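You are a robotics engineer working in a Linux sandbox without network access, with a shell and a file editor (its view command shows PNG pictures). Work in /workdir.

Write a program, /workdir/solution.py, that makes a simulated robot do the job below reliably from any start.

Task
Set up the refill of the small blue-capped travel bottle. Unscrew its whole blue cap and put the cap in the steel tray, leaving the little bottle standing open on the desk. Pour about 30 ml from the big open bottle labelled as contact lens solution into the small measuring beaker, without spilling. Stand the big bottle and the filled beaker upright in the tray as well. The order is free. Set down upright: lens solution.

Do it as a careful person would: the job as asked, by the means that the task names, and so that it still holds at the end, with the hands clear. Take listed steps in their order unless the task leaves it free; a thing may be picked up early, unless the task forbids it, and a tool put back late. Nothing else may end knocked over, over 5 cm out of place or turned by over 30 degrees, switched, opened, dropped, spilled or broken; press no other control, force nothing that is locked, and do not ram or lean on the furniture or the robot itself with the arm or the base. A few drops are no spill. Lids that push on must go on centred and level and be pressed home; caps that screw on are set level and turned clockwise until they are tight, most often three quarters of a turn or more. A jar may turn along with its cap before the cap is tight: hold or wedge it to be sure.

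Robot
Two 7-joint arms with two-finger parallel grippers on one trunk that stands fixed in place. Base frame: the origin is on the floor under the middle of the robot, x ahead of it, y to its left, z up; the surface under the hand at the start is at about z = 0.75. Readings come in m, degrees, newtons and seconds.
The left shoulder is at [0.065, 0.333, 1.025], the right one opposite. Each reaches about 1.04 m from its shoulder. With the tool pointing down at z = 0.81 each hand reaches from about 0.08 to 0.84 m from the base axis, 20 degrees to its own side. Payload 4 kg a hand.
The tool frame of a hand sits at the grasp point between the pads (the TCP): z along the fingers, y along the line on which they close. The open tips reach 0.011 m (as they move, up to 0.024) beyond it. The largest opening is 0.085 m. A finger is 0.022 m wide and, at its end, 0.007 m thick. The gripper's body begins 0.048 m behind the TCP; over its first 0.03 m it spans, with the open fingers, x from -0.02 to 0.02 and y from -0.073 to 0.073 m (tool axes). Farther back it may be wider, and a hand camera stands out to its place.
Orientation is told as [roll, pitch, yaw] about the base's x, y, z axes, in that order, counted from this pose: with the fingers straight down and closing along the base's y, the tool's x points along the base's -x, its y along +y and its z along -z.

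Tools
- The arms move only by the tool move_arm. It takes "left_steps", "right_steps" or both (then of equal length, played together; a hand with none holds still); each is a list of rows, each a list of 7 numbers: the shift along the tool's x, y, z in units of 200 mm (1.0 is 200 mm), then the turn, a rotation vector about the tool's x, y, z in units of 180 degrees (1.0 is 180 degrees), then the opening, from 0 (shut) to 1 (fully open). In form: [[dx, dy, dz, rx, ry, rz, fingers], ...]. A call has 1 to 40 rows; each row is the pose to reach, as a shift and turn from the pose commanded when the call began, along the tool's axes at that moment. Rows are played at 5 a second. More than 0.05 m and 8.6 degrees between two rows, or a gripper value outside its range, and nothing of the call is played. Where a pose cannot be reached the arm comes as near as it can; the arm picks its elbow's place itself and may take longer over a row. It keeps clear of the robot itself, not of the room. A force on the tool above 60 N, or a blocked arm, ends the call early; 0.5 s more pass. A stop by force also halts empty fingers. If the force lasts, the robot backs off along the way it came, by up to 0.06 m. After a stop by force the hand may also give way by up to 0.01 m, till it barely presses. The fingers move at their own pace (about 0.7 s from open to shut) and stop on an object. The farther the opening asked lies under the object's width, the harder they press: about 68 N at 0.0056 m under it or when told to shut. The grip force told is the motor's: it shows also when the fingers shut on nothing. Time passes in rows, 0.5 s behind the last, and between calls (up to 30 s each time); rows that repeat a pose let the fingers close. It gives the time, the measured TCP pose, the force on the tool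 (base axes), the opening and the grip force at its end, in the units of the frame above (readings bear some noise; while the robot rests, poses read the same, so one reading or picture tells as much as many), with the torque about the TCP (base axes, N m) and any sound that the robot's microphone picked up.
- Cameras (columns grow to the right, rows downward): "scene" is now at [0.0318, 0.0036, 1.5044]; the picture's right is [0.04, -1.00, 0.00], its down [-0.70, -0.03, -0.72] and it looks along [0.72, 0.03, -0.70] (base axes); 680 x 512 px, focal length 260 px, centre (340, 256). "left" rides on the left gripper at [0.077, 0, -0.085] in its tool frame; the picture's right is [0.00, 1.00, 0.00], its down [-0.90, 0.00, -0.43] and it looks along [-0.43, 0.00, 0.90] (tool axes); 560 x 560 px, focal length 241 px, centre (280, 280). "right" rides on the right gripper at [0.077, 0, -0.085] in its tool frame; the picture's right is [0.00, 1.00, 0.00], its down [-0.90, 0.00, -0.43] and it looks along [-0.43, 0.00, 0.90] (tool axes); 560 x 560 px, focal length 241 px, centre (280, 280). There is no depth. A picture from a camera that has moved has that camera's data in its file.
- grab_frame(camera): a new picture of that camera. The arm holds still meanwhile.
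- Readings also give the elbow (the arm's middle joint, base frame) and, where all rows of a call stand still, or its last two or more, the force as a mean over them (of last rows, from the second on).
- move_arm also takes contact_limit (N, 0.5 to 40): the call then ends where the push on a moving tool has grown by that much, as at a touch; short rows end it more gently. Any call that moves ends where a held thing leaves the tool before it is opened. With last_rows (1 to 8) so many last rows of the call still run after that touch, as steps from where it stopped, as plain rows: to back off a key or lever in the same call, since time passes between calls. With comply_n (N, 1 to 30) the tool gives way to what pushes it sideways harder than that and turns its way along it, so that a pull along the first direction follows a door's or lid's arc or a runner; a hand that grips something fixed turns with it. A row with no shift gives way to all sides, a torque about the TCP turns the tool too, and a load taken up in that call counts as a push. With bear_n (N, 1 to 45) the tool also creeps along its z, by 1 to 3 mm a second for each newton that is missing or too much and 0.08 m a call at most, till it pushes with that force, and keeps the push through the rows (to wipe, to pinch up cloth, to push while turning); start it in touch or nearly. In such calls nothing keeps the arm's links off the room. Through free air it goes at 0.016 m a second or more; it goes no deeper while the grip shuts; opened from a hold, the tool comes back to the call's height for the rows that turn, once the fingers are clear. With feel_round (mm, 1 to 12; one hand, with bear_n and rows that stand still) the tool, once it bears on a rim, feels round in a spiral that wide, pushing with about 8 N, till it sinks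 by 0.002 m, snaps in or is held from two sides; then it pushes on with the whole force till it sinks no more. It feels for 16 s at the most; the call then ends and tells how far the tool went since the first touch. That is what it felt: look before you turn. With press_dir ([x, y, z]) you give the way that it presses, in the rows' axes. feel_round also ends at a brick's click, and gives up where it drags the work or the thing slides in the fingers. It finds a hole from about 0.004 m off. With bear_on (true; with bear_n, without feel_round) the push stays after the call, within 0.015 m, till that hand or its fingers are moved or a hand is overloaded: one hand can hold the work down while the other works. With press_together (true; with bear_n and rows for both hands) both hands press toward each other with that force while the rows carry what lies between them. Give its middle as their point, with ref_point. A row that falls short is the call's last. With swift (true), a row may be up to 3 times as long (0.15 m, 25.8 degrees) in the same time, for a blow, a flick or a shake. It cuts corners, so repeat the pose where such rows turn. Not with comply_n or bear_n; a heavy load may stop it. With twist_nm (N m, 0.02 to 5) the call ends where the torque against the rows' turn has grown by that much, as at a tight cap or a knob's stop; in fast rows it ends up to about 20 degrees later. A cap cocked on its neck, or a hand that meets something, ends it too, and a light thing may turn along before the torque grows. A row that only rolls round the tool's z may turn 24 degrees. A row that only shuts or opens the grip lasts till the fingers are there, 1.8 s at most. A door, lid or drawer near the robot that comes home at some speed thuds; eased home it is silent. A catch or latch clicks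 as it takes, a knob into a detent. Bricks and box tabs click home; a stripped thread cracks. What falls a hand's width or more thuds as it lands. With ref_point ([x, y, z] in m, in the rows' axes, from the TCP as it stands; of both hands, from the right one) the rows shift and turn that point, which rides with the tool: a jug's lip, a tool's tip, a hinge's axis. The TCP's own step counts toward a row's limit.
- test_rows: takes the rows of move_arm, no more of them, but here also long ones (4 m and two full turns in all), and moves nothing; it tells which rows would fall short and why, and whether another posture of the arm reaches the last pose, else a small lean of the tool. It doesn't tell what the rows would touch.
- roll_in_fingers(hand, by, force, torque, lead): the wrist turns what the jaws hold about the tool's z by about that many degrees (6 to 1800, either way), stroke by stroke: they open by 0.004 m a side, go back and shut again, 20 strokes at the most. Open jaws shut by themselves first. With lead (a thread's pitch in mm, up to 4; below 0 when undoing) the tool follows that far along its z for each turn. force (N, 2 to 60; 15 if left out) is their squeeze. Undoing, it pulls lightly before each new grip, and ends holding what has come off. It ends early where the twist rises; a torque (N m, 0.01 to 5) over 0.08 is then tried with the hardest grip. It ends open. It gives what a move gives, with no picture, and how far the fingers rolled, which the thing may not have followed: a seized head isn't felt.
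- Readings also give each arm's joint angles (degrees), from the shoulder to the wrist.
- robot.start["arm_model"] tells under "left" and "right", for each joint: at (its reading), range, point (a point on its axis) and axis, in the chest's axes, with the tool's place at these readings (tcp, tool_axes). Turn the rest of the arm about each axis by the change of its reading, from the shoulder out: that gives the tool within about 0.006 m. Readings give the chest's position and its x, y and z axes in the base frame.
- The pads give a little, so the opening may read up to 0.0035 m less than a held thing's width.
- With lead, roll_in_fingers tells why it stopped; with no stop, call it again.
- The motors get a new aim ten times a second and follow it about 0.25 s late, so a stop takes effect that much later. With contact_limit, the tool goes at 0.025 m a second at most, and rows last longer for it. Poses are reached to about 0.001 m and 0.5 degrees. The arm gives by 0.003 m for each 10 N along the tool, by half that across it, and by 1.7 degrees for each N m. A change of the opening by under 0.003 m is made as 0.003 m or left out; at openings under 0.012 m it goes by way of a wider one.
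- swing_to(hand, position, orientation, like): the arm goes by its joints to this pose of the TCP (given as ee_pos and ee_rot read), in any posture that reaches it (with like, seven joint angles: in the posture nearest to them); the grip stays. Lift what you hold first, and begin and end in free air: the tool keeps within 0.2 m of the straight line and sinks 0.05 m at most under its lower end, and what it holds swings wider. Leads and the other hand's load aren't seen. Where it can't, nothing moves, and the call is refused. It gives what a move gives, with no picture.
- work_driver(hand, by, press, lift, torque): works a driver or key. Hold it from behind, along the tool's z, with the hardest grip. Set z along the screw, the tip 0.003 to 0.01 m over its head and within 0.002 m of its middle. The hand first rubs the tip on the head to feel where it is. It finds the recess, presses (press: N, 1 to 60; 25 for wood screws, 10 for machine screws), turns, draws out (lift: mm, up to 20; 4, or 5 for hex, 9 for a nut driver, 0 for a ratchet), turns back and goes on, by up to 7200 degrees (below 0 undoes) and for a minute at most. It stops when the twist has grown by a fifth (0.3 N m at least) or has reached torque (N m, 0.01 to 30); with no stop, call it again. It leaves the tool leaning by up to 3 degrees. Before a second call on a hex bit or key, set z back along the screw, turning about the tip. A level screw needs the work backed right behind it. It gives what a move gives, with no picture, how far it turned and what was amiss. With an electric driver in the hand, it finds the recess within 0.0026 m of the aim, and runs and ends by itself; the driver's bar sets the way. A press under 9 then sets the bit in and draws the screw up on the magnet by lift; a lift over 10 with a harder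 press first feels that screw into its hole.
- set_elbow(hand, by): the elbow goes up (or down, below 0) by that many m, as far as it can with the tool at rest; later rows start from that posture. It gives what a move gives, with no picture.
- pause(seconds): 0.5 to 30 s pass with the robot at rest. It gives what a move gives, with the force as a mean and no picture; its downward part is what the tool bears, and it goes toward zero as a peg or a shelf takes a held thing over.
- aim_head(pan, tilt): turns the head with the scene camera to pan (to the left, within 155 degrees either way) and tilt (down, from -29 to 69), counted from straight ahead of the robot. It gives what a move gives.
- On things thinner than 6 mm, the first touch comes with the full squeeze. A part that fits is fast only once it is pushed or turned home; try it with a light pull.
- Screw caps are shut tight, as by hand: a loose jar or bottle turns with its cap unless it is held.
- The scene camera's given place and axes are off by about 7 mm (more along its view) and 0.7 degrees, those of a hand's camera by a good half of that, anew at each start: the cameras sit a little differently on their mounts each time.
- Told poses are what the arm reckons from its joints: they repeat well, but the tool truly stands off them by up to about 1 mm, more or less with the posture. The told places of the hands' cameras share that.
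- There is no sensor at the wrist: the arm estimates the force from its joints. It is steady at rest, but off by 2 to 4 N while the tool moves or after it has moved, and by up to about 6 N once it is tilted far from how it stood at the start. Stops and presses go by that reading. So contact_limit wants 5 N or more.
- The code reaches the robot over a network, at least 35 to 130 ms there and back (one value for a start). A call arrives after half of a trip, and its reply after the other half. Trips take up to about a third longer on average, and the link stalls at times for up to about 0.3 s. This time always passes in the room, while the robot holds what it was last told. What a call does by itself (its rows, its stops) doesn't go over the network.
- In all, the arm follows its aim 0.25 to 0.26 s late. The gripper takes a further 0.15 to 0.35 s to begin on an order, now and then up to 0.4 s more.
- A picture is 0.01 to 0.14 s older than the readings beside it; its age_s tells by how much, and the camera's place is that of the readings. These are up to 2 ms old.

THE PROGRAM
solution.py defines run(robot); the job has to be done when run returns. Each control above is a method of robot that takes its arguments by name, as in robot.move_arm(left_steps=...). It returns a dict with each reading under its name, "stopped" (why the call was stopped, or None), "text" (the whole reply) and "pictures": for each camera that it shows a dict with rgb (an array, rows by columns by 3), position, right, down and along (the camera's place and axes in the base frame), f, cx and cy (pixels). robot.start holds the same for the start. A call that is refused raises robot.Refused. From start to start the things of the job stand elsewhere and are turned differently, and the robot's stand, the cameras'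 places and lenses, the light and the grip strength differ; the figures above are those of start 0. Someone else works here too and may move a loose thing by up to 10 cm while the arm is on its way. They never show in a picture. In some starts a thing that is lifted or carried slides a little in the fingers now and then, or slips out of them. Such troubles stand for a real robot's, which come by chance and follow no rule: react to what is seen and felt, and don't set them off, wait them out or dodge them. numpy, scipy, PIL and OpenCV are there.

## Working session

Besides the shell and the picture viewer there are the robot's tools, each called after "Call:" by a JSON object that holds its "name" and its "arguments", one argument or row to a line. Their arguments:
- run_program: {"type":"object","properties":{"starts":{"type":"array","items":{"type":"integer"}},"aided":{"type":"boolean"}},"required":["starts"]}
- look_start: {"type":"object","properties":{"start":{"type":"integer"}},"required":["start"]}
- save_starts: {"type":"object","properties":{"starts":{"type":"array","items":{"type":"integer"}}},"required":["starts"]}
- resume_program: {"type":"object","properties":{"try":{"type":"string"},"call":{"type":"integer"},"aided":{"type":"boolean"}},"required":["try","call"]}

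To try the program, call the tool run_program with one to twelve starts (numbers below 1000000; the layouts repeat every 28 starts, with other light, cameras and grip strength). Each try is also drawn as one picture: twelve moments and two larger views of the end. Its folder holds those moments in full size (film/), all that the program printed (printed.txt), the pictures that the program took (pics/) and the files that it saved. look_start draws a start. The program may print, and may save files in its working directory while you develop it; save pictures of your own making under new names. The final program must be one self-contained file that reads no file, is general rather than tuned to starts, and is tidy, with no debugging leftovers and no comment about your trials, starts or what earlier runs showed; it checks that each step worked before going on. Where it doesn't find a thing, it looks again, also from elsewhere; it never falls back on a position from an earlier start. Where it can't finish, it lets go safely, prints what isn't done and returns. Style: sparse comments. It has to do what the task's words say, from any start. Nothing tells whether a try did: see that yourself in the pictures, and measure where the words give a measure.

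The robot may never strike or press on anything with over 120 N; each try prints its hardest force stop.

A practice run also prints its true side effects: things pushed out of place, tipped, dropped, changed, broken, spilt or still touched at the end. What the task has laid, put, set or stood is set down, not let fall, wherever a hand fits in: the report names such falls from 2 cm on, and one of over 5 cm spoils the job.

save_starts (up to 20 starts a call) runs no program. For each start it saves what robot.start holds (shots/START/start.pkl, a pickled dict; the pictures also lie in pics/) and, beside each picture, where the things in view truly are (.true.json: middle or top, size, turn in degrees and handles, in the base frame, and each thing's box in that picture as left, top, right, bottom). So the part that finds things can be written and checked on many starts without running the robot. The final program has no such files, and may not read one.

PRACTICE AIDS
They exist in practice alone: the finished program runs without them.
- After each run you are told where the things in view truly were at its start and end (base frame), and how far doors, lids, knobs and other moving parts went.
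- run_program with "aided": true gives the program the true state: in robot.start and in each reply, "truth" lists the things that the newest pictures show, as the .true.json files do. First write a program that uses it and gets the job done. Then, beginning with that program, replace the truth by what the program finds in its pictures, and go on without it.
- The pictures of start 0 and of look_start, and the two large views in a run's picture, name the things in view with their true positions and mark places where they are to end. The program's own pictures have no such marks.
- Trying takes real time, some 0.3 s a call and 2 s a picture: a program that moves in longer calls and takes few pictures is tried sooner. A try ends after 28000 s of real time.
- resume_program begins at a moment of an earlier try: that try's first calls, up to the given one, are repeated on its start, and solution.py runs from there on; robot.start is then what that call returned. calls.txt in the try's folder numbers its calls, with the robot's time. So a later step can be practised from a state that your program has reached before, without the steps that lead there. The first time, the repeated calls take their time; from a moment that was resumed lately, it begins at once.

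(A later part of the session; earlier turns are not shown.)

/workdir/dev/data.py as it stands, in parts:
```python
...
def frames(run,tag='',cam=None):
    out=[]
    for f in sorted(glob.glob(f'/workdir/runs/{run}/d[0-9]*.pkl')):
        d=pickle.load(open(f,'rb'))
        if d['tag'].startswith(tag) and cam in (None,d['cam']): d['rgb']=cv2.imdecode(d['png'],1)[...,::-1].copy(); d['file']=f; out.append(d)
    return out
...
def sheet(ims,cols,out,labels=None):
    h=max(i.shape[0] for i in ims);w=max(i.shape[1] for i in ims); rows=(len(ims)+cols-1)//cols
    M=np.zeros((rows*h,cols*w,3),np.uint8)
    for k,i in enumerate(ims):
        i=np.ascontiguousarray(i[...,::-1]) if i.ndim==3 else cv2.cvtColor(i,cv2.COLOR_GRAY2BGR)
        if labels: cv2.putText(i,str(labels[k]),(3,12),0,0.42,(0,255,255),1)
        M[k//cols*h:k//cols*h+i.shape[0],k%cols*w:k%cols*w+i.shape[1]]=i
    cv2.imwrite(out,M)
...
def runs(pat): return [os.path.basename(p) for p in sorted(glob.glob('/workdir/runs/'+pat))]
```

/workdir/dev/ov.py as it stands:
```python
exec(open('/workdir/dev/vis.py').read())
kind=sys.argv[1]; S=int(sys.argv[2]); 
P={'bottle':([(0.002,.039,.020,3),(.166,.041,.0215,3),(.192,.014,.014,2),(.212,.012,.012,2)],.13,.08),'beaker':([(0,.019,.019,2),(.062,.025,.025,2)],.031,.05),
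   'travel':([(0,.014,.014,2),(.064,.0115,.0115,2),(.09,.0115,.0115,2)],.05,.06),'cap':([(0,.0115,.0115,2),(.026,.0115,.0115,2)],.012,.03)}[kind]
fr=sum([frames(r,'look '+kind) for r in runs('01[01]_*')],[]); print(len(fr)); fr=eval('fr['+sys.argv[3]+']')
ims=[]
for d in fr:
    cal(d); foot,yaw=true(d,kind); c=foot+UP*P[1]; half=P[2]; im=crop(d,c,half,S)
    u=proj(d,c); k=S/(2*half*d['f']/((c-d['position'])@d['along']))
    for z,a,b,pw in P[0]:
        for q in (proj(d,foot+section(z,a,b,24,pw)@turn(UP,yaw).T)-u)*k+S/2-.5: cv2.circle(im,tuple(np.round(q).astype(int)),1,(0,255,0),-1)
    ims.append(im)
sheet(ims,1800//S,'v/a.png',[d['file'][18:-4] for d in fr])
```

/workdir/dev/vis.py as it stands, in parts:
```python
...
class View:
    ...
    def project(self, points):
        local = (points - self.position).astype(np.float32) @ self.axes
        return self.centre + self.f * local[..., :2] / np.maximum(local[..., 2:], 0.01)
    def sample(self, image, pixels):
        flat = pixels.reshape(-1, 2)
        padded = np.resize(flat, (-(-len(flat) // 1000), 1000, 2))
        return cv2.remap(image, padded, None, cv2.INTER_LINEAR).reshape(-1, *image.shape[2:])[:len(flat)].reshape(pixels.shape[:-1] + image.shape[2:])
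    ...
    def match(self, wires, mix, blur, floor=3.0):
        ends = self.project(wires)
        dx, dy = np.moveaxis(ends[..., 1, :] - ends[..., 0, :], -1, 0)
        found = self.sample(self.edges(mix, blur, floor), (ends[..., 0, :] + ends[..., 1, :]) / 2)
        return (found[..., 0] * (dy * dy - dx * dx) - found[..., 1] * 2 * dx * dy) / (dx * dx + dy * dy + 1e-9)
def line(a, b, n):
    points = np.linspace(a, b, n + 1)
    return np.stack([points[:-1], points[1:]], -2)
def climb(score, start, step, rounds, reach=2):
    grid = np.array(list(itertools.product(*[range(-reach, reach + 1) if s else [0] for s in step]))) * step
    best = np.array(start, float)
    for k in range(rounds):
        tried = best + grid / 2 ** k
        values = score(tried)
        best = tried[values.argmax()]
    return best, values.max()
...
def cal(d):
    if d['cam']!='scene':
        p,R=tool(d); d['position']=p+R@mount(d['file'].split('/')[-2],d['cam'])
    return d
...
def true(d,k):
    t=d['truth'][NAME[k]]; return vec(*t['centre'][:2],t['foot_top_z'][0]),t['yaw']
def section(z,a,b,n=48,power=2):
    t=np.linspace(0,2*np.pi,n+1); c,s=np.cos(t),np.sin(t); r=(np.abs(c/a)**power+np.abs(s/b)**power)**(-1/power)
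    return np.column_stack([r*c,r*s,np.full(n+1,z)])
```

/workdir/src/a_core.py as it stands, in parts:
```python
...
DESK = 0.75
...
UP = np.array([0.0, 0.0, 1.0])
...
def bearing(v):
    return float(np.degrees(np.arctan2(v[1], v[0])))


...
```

View /workdir/v/a.png

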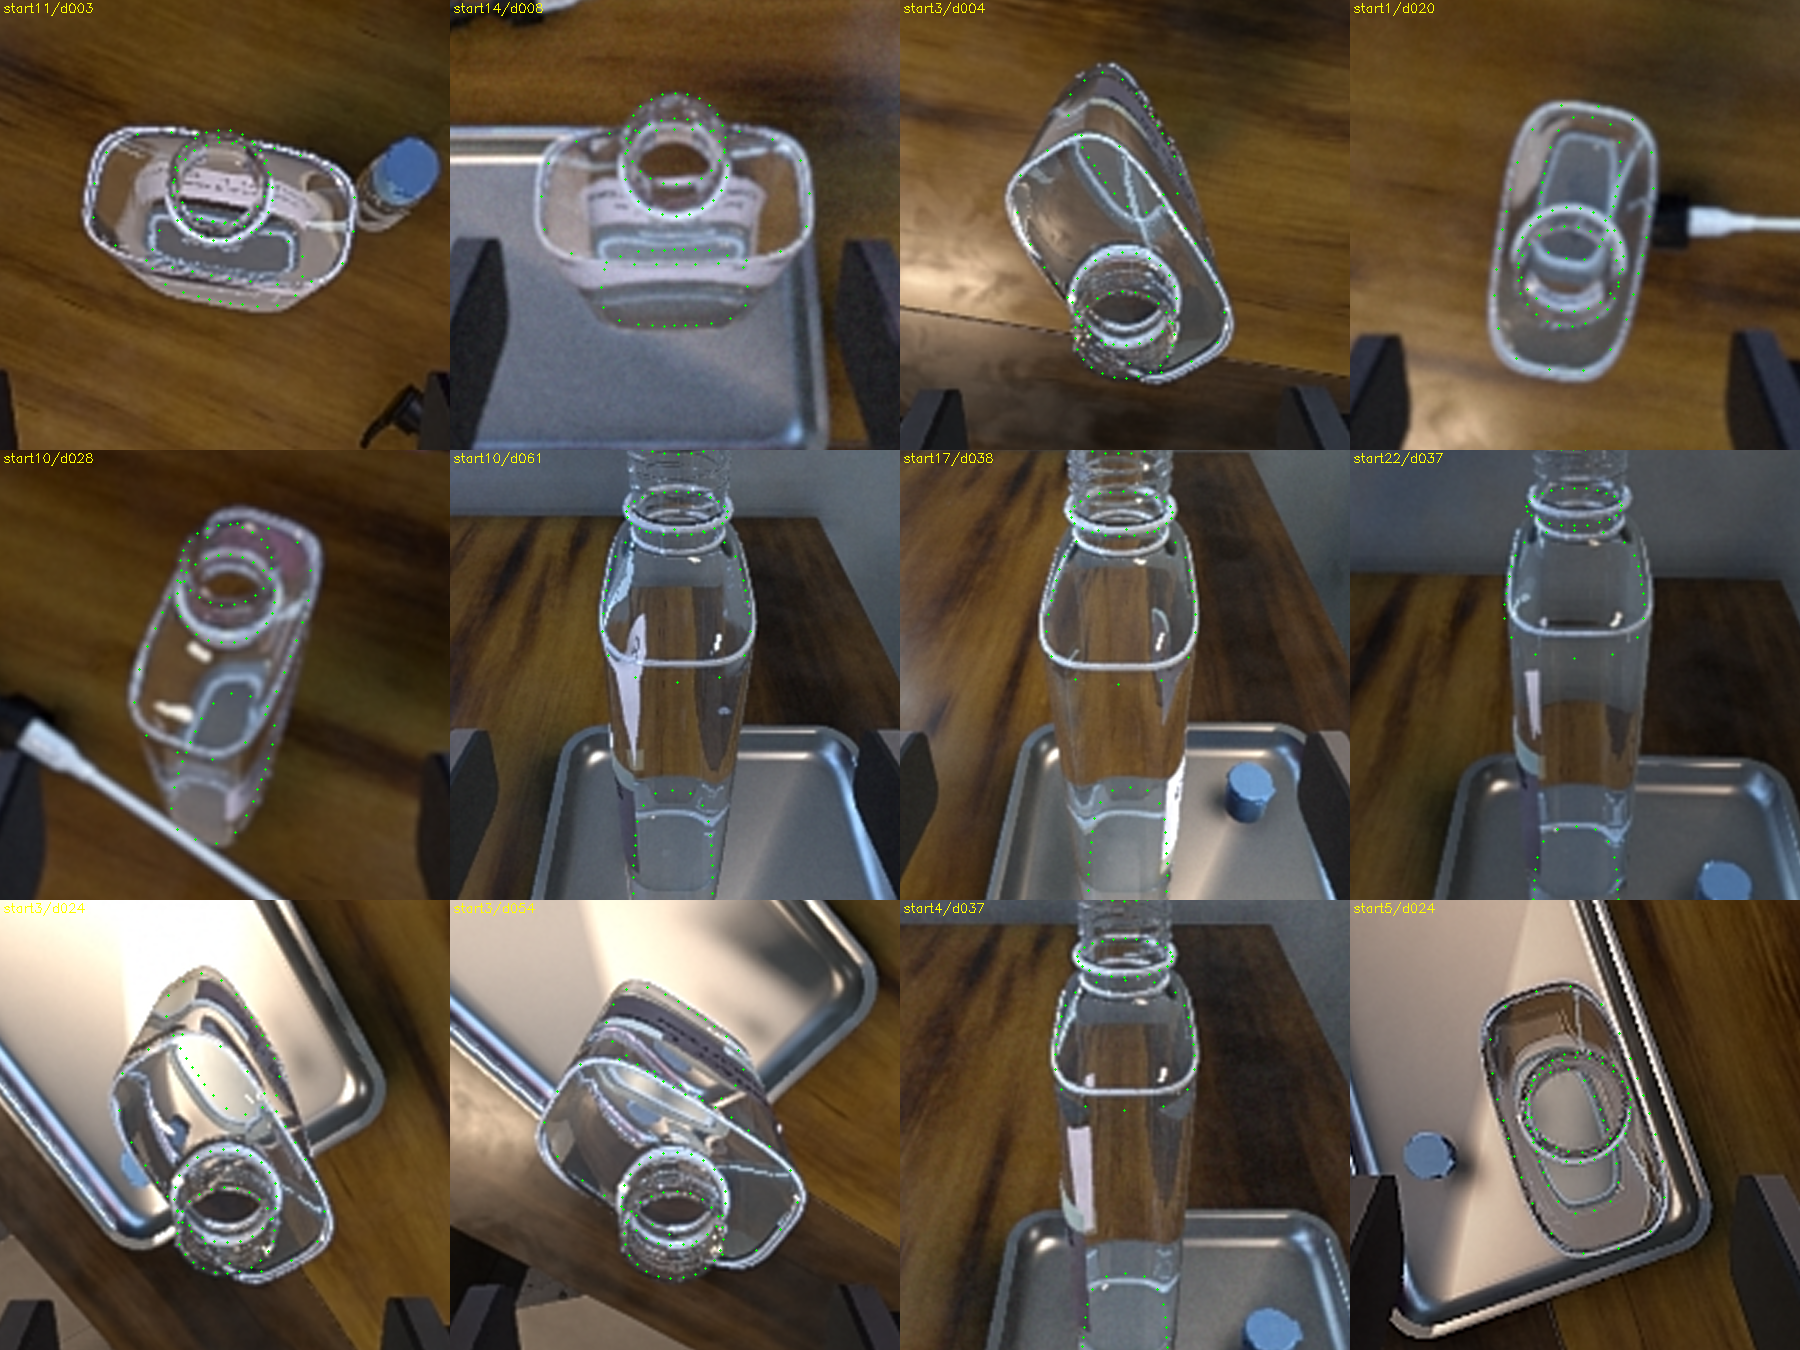

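```bash
cd /workdir && python3 dev/ov.py beaker 300 "0:36:3" && cp v/a.png v/b.png && python3 dev/ov.py travel 300 "0:36:3" && cp v/a.png v/c.png && python3 dev/ov.py cap 300 "0:6" && python3 -c "
import cv2,numpy as np
cv2.imwrite('v/a.png',np.vstack([cv2.imread('v/%s.png'%k) for k in 'bca']))"
```

```text
38
64
11
```

View /workdir/v/a.png

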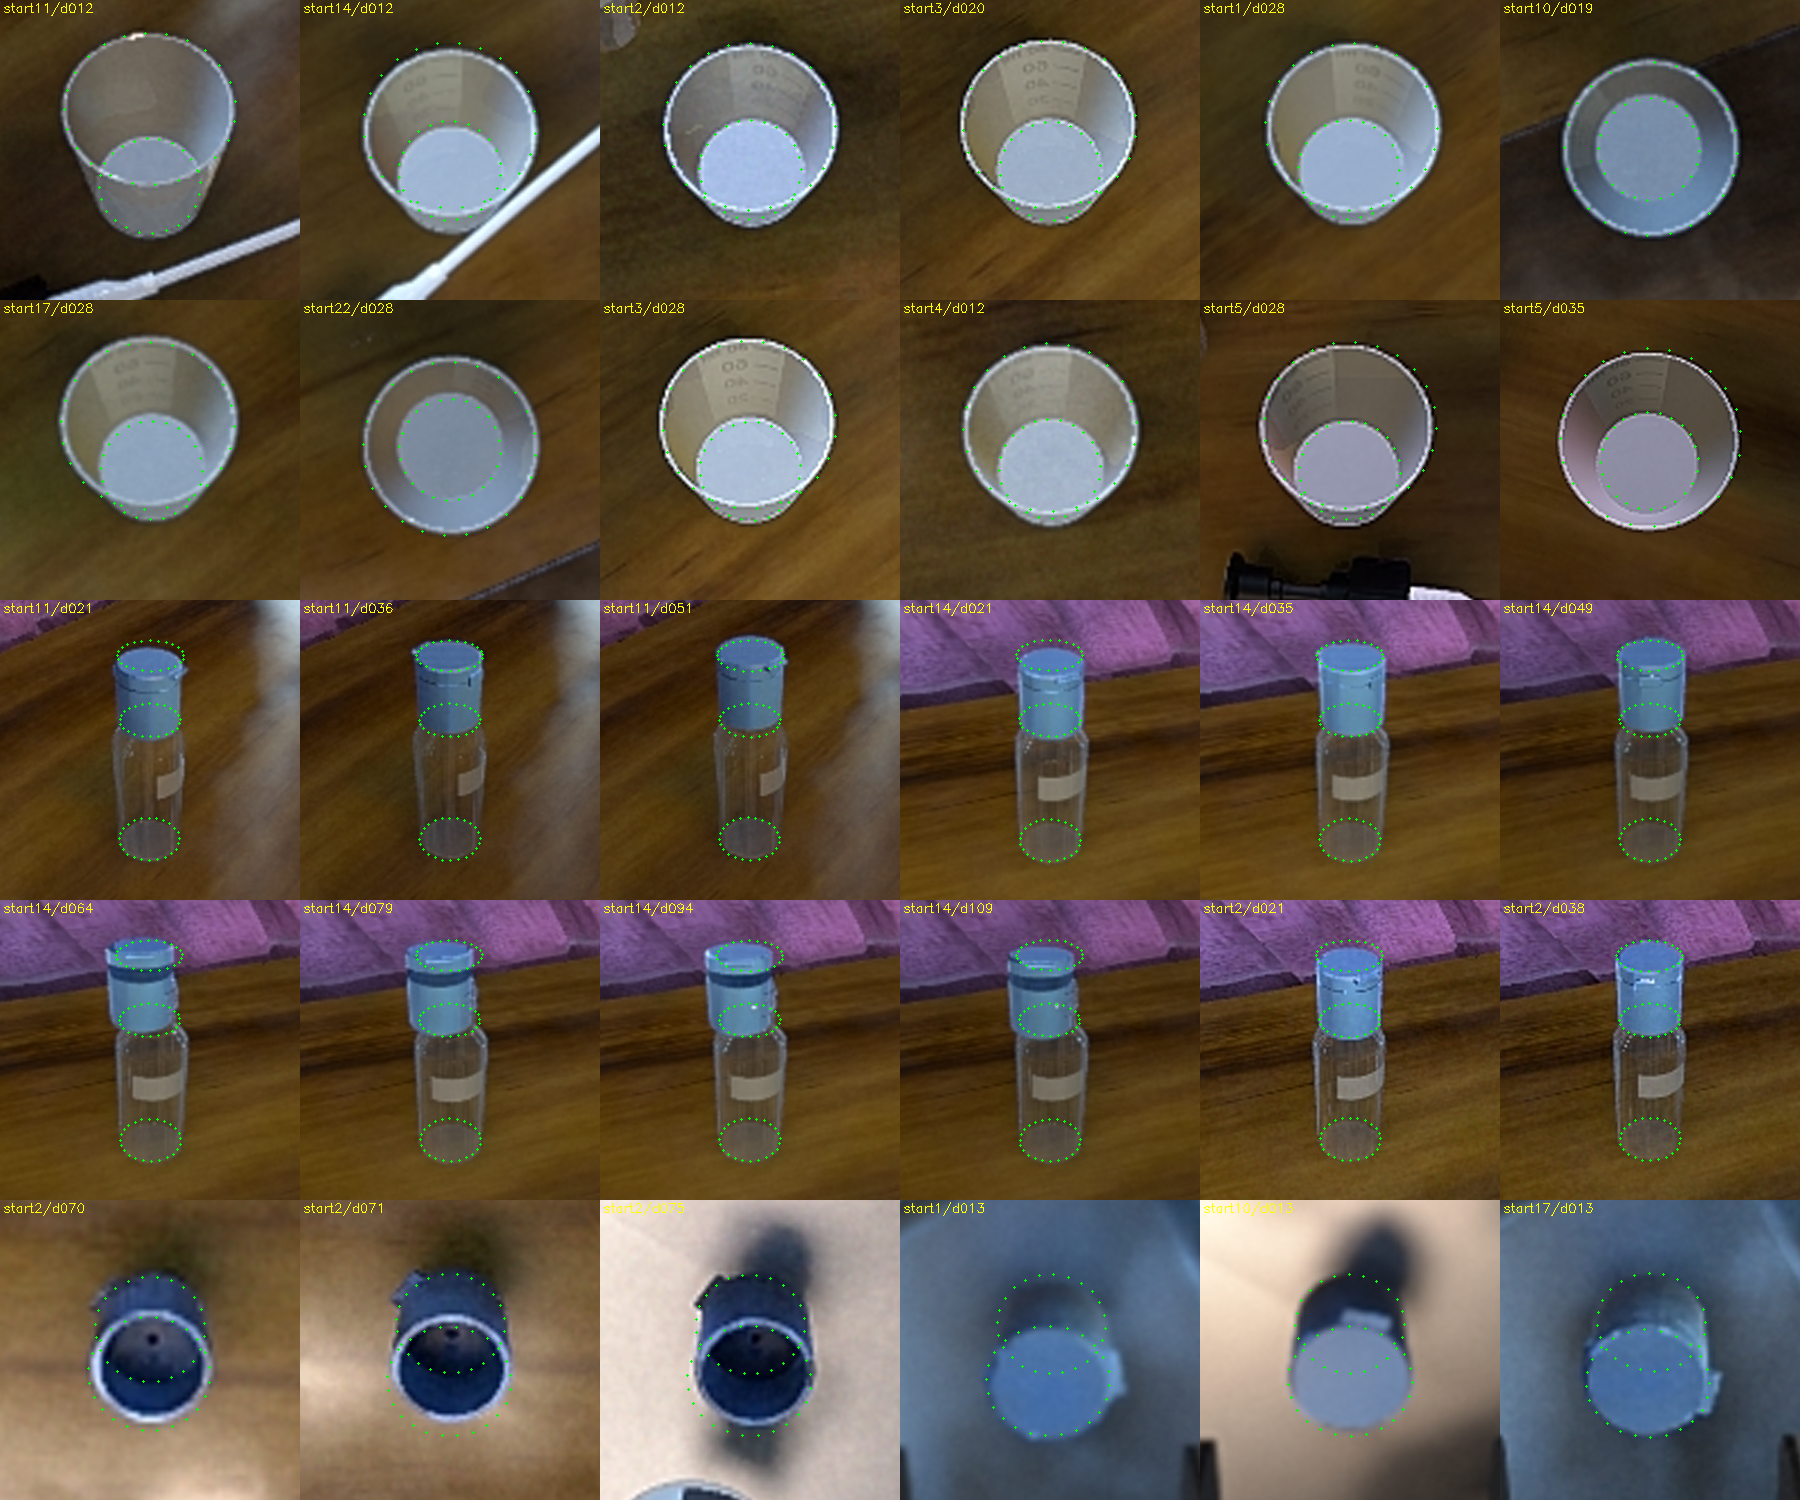

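```bash
cd /workdir && cat >> dev/vis.py <<'E'
def _ridges(self, mix, blur):
    if (mix, blur) not in self.maps:
        grey = cv2.GaussianBlur(self.rgb @ np.float32(mix), (0, 0), blur)
        xx, yy, xy = (-cv2.Sobel(grey, -1, *d) / 4 * blur ** 2 for d in ((2, 0), (0, 2), (1, 1)))
        strength = np.sqrt(cv2.GaussianBlur(xx * xx + yy * yy + 2 * xy * xy, (0, 0), 3 * blur))
        self.maps[mix, blur] = np.dstack([(xx - yy) / 2, xy, (xx + yy) / 2]) / (strength[..., None] + 3)
    return self.maps[mix, blur]
def _rmatch(self, wires, mix, blur):
    ends = self.project(wires)
    dx, dy = np.moveaxis(ends[..., 1, :] - ends[..., 0, :], -1, 0)
    found = self.sample(self.ridges(mix, blur), (ends[..., 0, :] + ends[..., 1, :]) / 2)
    return found[..., 2] + (found[..., 0] * (dy * dy - dx * dx) - found[..., 1] * 2 * dx * dy) / (dx * dx + dy * dy + 1e-9)
View.ridges=_ridges; View.rmatch=_rmatch
def ring(z,a,b=None,n=48,power=2):
    p=section(z,a,b or a,n,power); return np.stack([p[:-1],p[1:]],1)
def place(wires,poses):
    "poses: (M,4) x y z yaw"
    c,s=np.cos(np.radians(poses[:,3]))[:,None,None],np.sin(np.radians(poses[:,3]))[:,None,None]
    x,y,z=np.moveaxis(wires,-1,0)
    return np.stack([c*x-s*y,s*x+c*y,z+0*c],-1)+poses[:,None,None,:3]
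E
cat > dev/f1.py <<'E'
exec(open('/workdir/dev/vis.py').read())
B=(0,.3,.7)
fr=sum([frames(r,'look bottle') for r in runs('01[01]_*')],[])[::2]
D=[[View(cal(d)),np.append(*true(d,'bottle'))] for d in fr]; T=np.array([d[1] for d in D])
q=np.array([.170,.041,.0215,3.3,.192,.0135])
def W(q): return np.concatenate([ring(q[0],q[1],q[2],60,q[3]),ring(q[4],q[5],n=30)])
for it in range(4):
    for d in D: d[1],sc=climb(lambda P:d[0].rmatch(place(W(q),P),B,1.2).mean(-1),d[1],[.001,.001,0,1.5],3)
    for k,st in enumerate([.001,.0003,.0003,.1,.001,.0003]):
        ds=np.arange(-3,4)*st; vals=[np.mean([v.rmatch(place(W(q+np.eye(6)[k]*x),p[None]),B,1.2).mean() for v,p in D]) for x in ds]; q[k]+=ds[np.argmax(vals)]
    E=np.array([d[1] for d in D])-T
    al=np.array([ (e[:3]@v.axes[:,2]) for e,(v,_) in zip(E,D)])
    print((q*1000).round(1),max(vals),(E*[1000,1000,1,1]).mean(0),(E*[1000,1000,1,1]).std(0),al.mean()*1000)
zs=np.arange(.176,.216,.002); rs=np.arange(.009,.016,.001)
print(rs)
for z in zs: print('%.3f'%z,np.array([np.mean([v.rmatch(place(ring(z,r,n=30),p[None]),B,1.2).mean() for v,p in D]) for r in rs]))
fr=sum([frames(r,'look beaker')+frames(r,'pour zero') for r in runs('01[01]_*')],[])
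D=[[View(cal(d)),np.append(*true(d,'beaker'))] for d in fr]; T=np.array([d[1] for d in D])
q=np.array([.062,.0245,.002,.0185])
def sc(v,q,P): return v.rmatch(place(ring(q[0],q[1]),P),B,1.0).mean(-1)+v.match(place(ring(q[2],q[3]),P),B,0.7).mean(-1)
for it in range(4):
    for d in D: d[1],s=climb(lambda P:sc(d[0],q,P),d[1],[.001,.001,0,0],4)
    for k,st in enumerate([.0003,.0001,.0004,.0001]):
        ds=np.arange(-4,5)*st; vals=[np.mean([sc(v,q+np.eye(4)[k]*x,p[None]) for v,p in D]) for x in ds]; q[k]+=ds[np.argmax(vals)]
    E=np.array([d[1] for d in D])-T
    print((q*1000).round(1),max(vals),(E*[1000,1000,1,1]).mean(0),(E*[1000,1000,1,1]).std(0))
E
time python3 dev/f1.py
```

```text
[ 170.    41.    21.5 3500.   192.    13.8] 0.9799083 [ 0.08 -0.35  0.    0.17] [0.88 1.28 0.   0.77] 0.5061307125720209
[ 170.    40.7   21.5 3600.   192.    14.1] 0.99623585 [ 0.07 -0.45  0.    0.17] [0.86 1.37 0.   0.7 ] 0.582338569033425
[ 170.    40.7   21.5 3600.   192.    14.1] 0.99964494 [ 0.06 -0.44  0.    0.19] [0.84 1.39 0.   0.68] 0.5915099973652632
[ 170.    40.7   21.5 3600.   192.    14.1] 0.99964494 [ 0.06 -0.44  0.    0.19] [0.84 1.39 0.   0.68] 0.5915099973652632
[0.01 0.01 0.01 0.01 0.01 0.01 0.01 0.02]
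0.176 [ 0.   -0.02 -0.06 -0.06  0.    0.06  0.05  0.01]
0.178 [-0.03 -0.03 -0.05 -0.05  0.02  0.09  0.09  0.04]
0.180 [-0.05 -0.02 -0.01  0.01  0.08  0.13  0.08 -0.01]
0.182 [-0.03 -0.13 -0.08  0.07  0.16  0.12  0.01 -0.05]
0.184 [-0.18 -0.19  0.01  0.28  0.32  0.17  0.05 -0.01]
0.186 [-0.18 -0.19 -0.07  0.12  0.36  0.39  0.12 -0.13]
0.188 [-0.12 -0.18 -0.19 -0.13  0.2   0.43  0.18 -0.13]
0.190 [-0.03  0.01 -0.14 -0.14  0.29  0.56  0.17 -0.28]
0.192 [-0.07 -0.15 -0.28 -0.08  0.47  0.81  0.4  -0.26]
0.194 [ 0.07  0.08 -0.02 -0.09  0.05  0.37  0.23 -0.13]
0.196 [-0.07 -0.03  0.01 -0.09 -0.05  0.29  0.27 -0.06]
0.198 [-0.04  0.09  0.09 -0.12 -0.15  0.21  0.3   0.05]
0.200 [ 0.11  0.17  0.05 -0.18 -0.18  0.15  0.23  0.06]
0.202 [ 0.13  0.12 -0.   -0.16 -0.05  0.19  0.16  0.  ]
0.204 [ 0.07 -0.   -0.09 -0.16 -0.02  0.19  0.12 -0.02]
0.206 [ 0.02 -0.01 -0.08 -0.13  0.02  0.18  0.04 -0.1 ]
0.208 [-0.02 -0.01 -0.05 -0.05  0.08  0.13  0.   -0.07]
0.210 [-0.05 -0.08 -0.02  0.04  0.07  0.08  0.01 -0.04]
0.212 [ 0.01 -0.09 -0.07 -0.03 -0.07 -0.01 -0.02 -0.01]
0.214 [-0.05 -0.11 -0.05  0.04  0.06  0.05 -0.01 -0.03]
0.216 [-0.02 -0.09 -0.09 -0.03  0.03  0.05 -0.03 -0.02]
[62.  24.5  3.6 18.9] 2.2614338 [0.13 0.08 0.   0.  ] [0.79 0.69 0.   0.  ]
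[62.3 24.5  4.  19.3] 2.3144612 [0.11 0.08 0.   0.  ] [0.8  0.69 0.   0.  ]
[62.3 24.5  2.8 19.7] 2.386532 [0.02 0.15 0.   0.  ] [0.83 0.71 0.   0.  ]
[62.3 24.5  1.2 20. ] 2.4314573 [0.02 0.15 0.   0.  ] [0.82 0.7  0.   0.  ]
real	0m29.493s
user	0m16.027s
sys	0m13.625s
```

```bash
cd /workdir && cat > dev/g1.py <<'E'
exec(open('/workdir/dev/vis.py').read())
B=(0,.3,.7)
def fitrim(v,foot):
    P=np.append(foot,0)
    P,_=climb(lambda P:v.rmatch(place(ring(.0623,.0245),P),B,1.5).mean(-1),P,[.001,.001,.001,0],1,4)
    return climb(lambda P:v.rmatch(place(ring(.0623,.0245,n=96),P),B,1.0).mean(-1),P,[.0005,.0005,.0005,0],4)
def wall(v,c,hs,span=70,n=141):
    a=np.radians(bearing(c-v.position)+np.linspace(span,-span,n)); r=.0199+.065*hs
    X=np.stack([c[0]+r[:,None]*np.cos(a),c[1]+r[:,None]*np.sin(a),np.broadcast_to(c[2]+hs[:,None],(len(r),n))],-1)
    return v.sample(v.rgb,v.project(X))
if __name__=='__main__':
  ims=[];lab=[]
  for r in ['011_start1','011_start5','011_start7','011_start4','011_start17']:
    for d in frames(r,'pour zero')+frames(r,'pour after'):
        v=View(cal(d)); foot,_=true(d,'beaker'); P,s=fitrim(v,foot); e=v.position-foot-UP*.03; print(r,(P[:3]-foot)*1000,s,np.linalg.norm(e),np.degrees(np.arcsin(e[2]/np.linalg.norm(e))))
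        hs=np.arange(.066,-.008,-.0002); im=wall(v,P[:3],hs,90,330).astype('u1')
        for h in range(0,70,10): y=int((66-h)*5); cv2.line(im,(0,y),(12,y),(255,0,0),1)
        ims.append(im); lab.append(r+d['tag'])
  sheet(ims,5,'v/a.png',lab)
E
python3 dev/g1.py
```

```text
011_start1 [0.44 0.12 0.  ] 1.2060753 0.15161175546456185 67.25746001544569
011_start1 [ 0.37  0.62 -0.56] 1.244362 0.15080581477053248 66.78265977522534
011_start5 [0.75 0.   0.69] 1.1690872 0.1542992162781735 65.73234602771002
011_start5 [ 0.94 -0.31  0.31] 1.2130367 0.1538372646070207 66.00774678088115
011_start7 [-0.12  1.31  0.63] 1.2416854 0.16374555619568823 61.40793816157702
011_start7 [-0.44  1.69  0.44] 1.2778248 0.16225833481120966 61.167444006412644
011_start4 [0.   0.   0.31] 1.2098721 0.14549561264359875 67.01433343111809
011_start4 [-0.25  0.19  0.25] 1.2205508 0.1462040308479176 67.08130611009658
011_start17 [1.13 0.44 0.25] 1.1803707 0.13557980930445146 60.61207830152822
011_start17 [0.88 0.44 0.25] 1.1844217 0.13499617225038785 60.787994004068416
```

View /workdir/v/a.png

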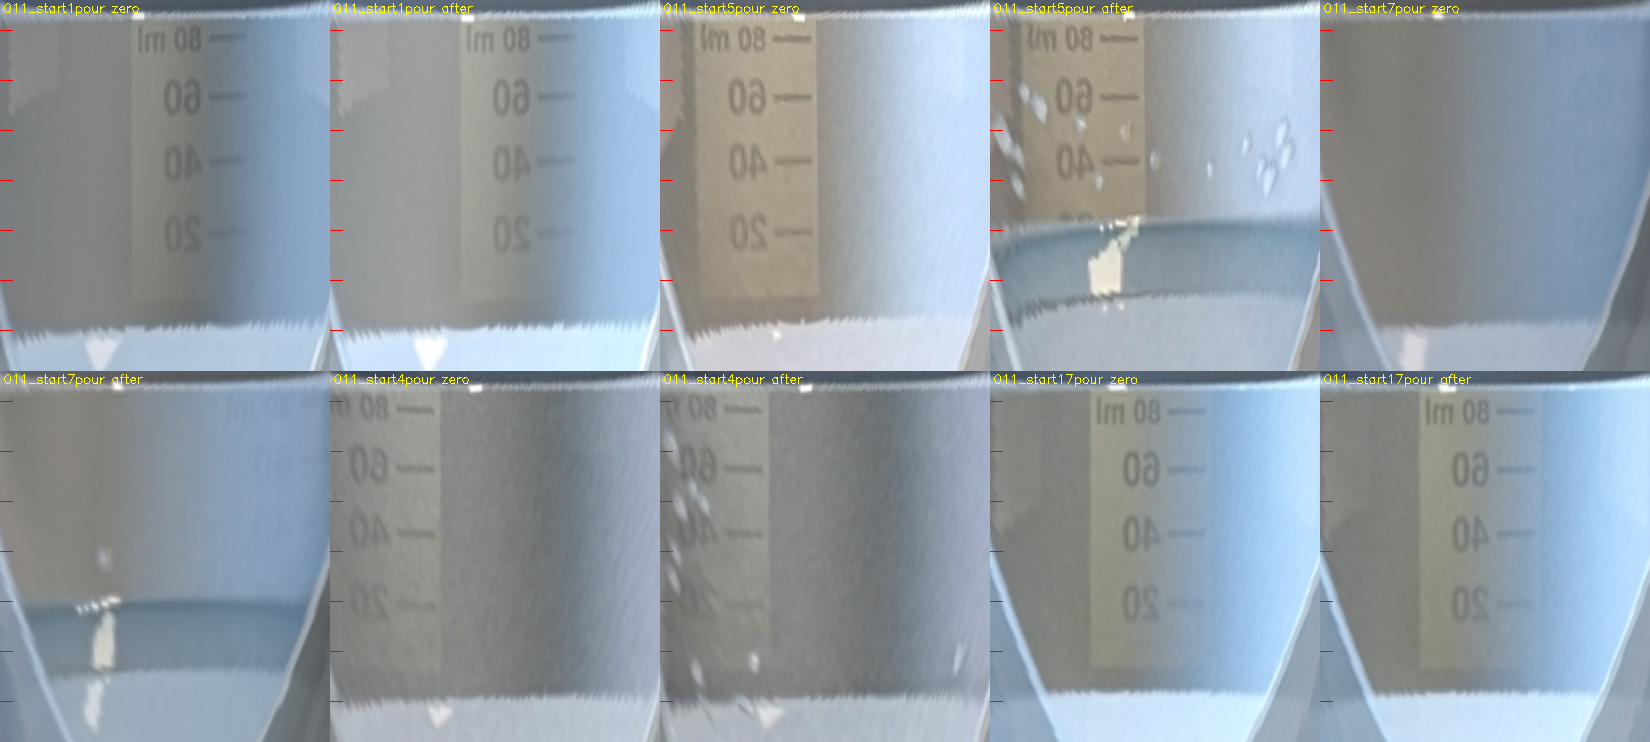

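```bash
cd /workdir && cat > dev/o1.py <<'E'
exec(open('/workdir/dev/vis.py').read())
xs=np.arange(1.2,0.25,-.003); ys=np.arange(.75,-.75,-.003)
G=np.stack([*np.meshgrid(xs,ys,indexing='ij'),np.full((len(xs),len(ys)),DESK+.003)],-1)
ims=[]
for r in sys.argv[1:]:
    M=[]
    for d in frames(r,'survey')[:3]:
        v=View(cal(d)); g=cv2.GaussianBlur(v.rgb,(0,0),.7)
        t=np.log((g[...,2]+4)/(g[...,0]+4)); m=v.sample(t,v.project(G)); M.append(m)
        ims.append(np.clip((m+1.6)*110,0,255).astype('u1'))
    ims.append(np.clip((np.min(M,0)+1.6)*110,0,255).astype('u1'))
sheet(ims,4,'v/a.png')
E
python3 dev/o1.py 012_start33 012_start39 013_start44 013_start47 014_start53
```

```text
(no output)
```

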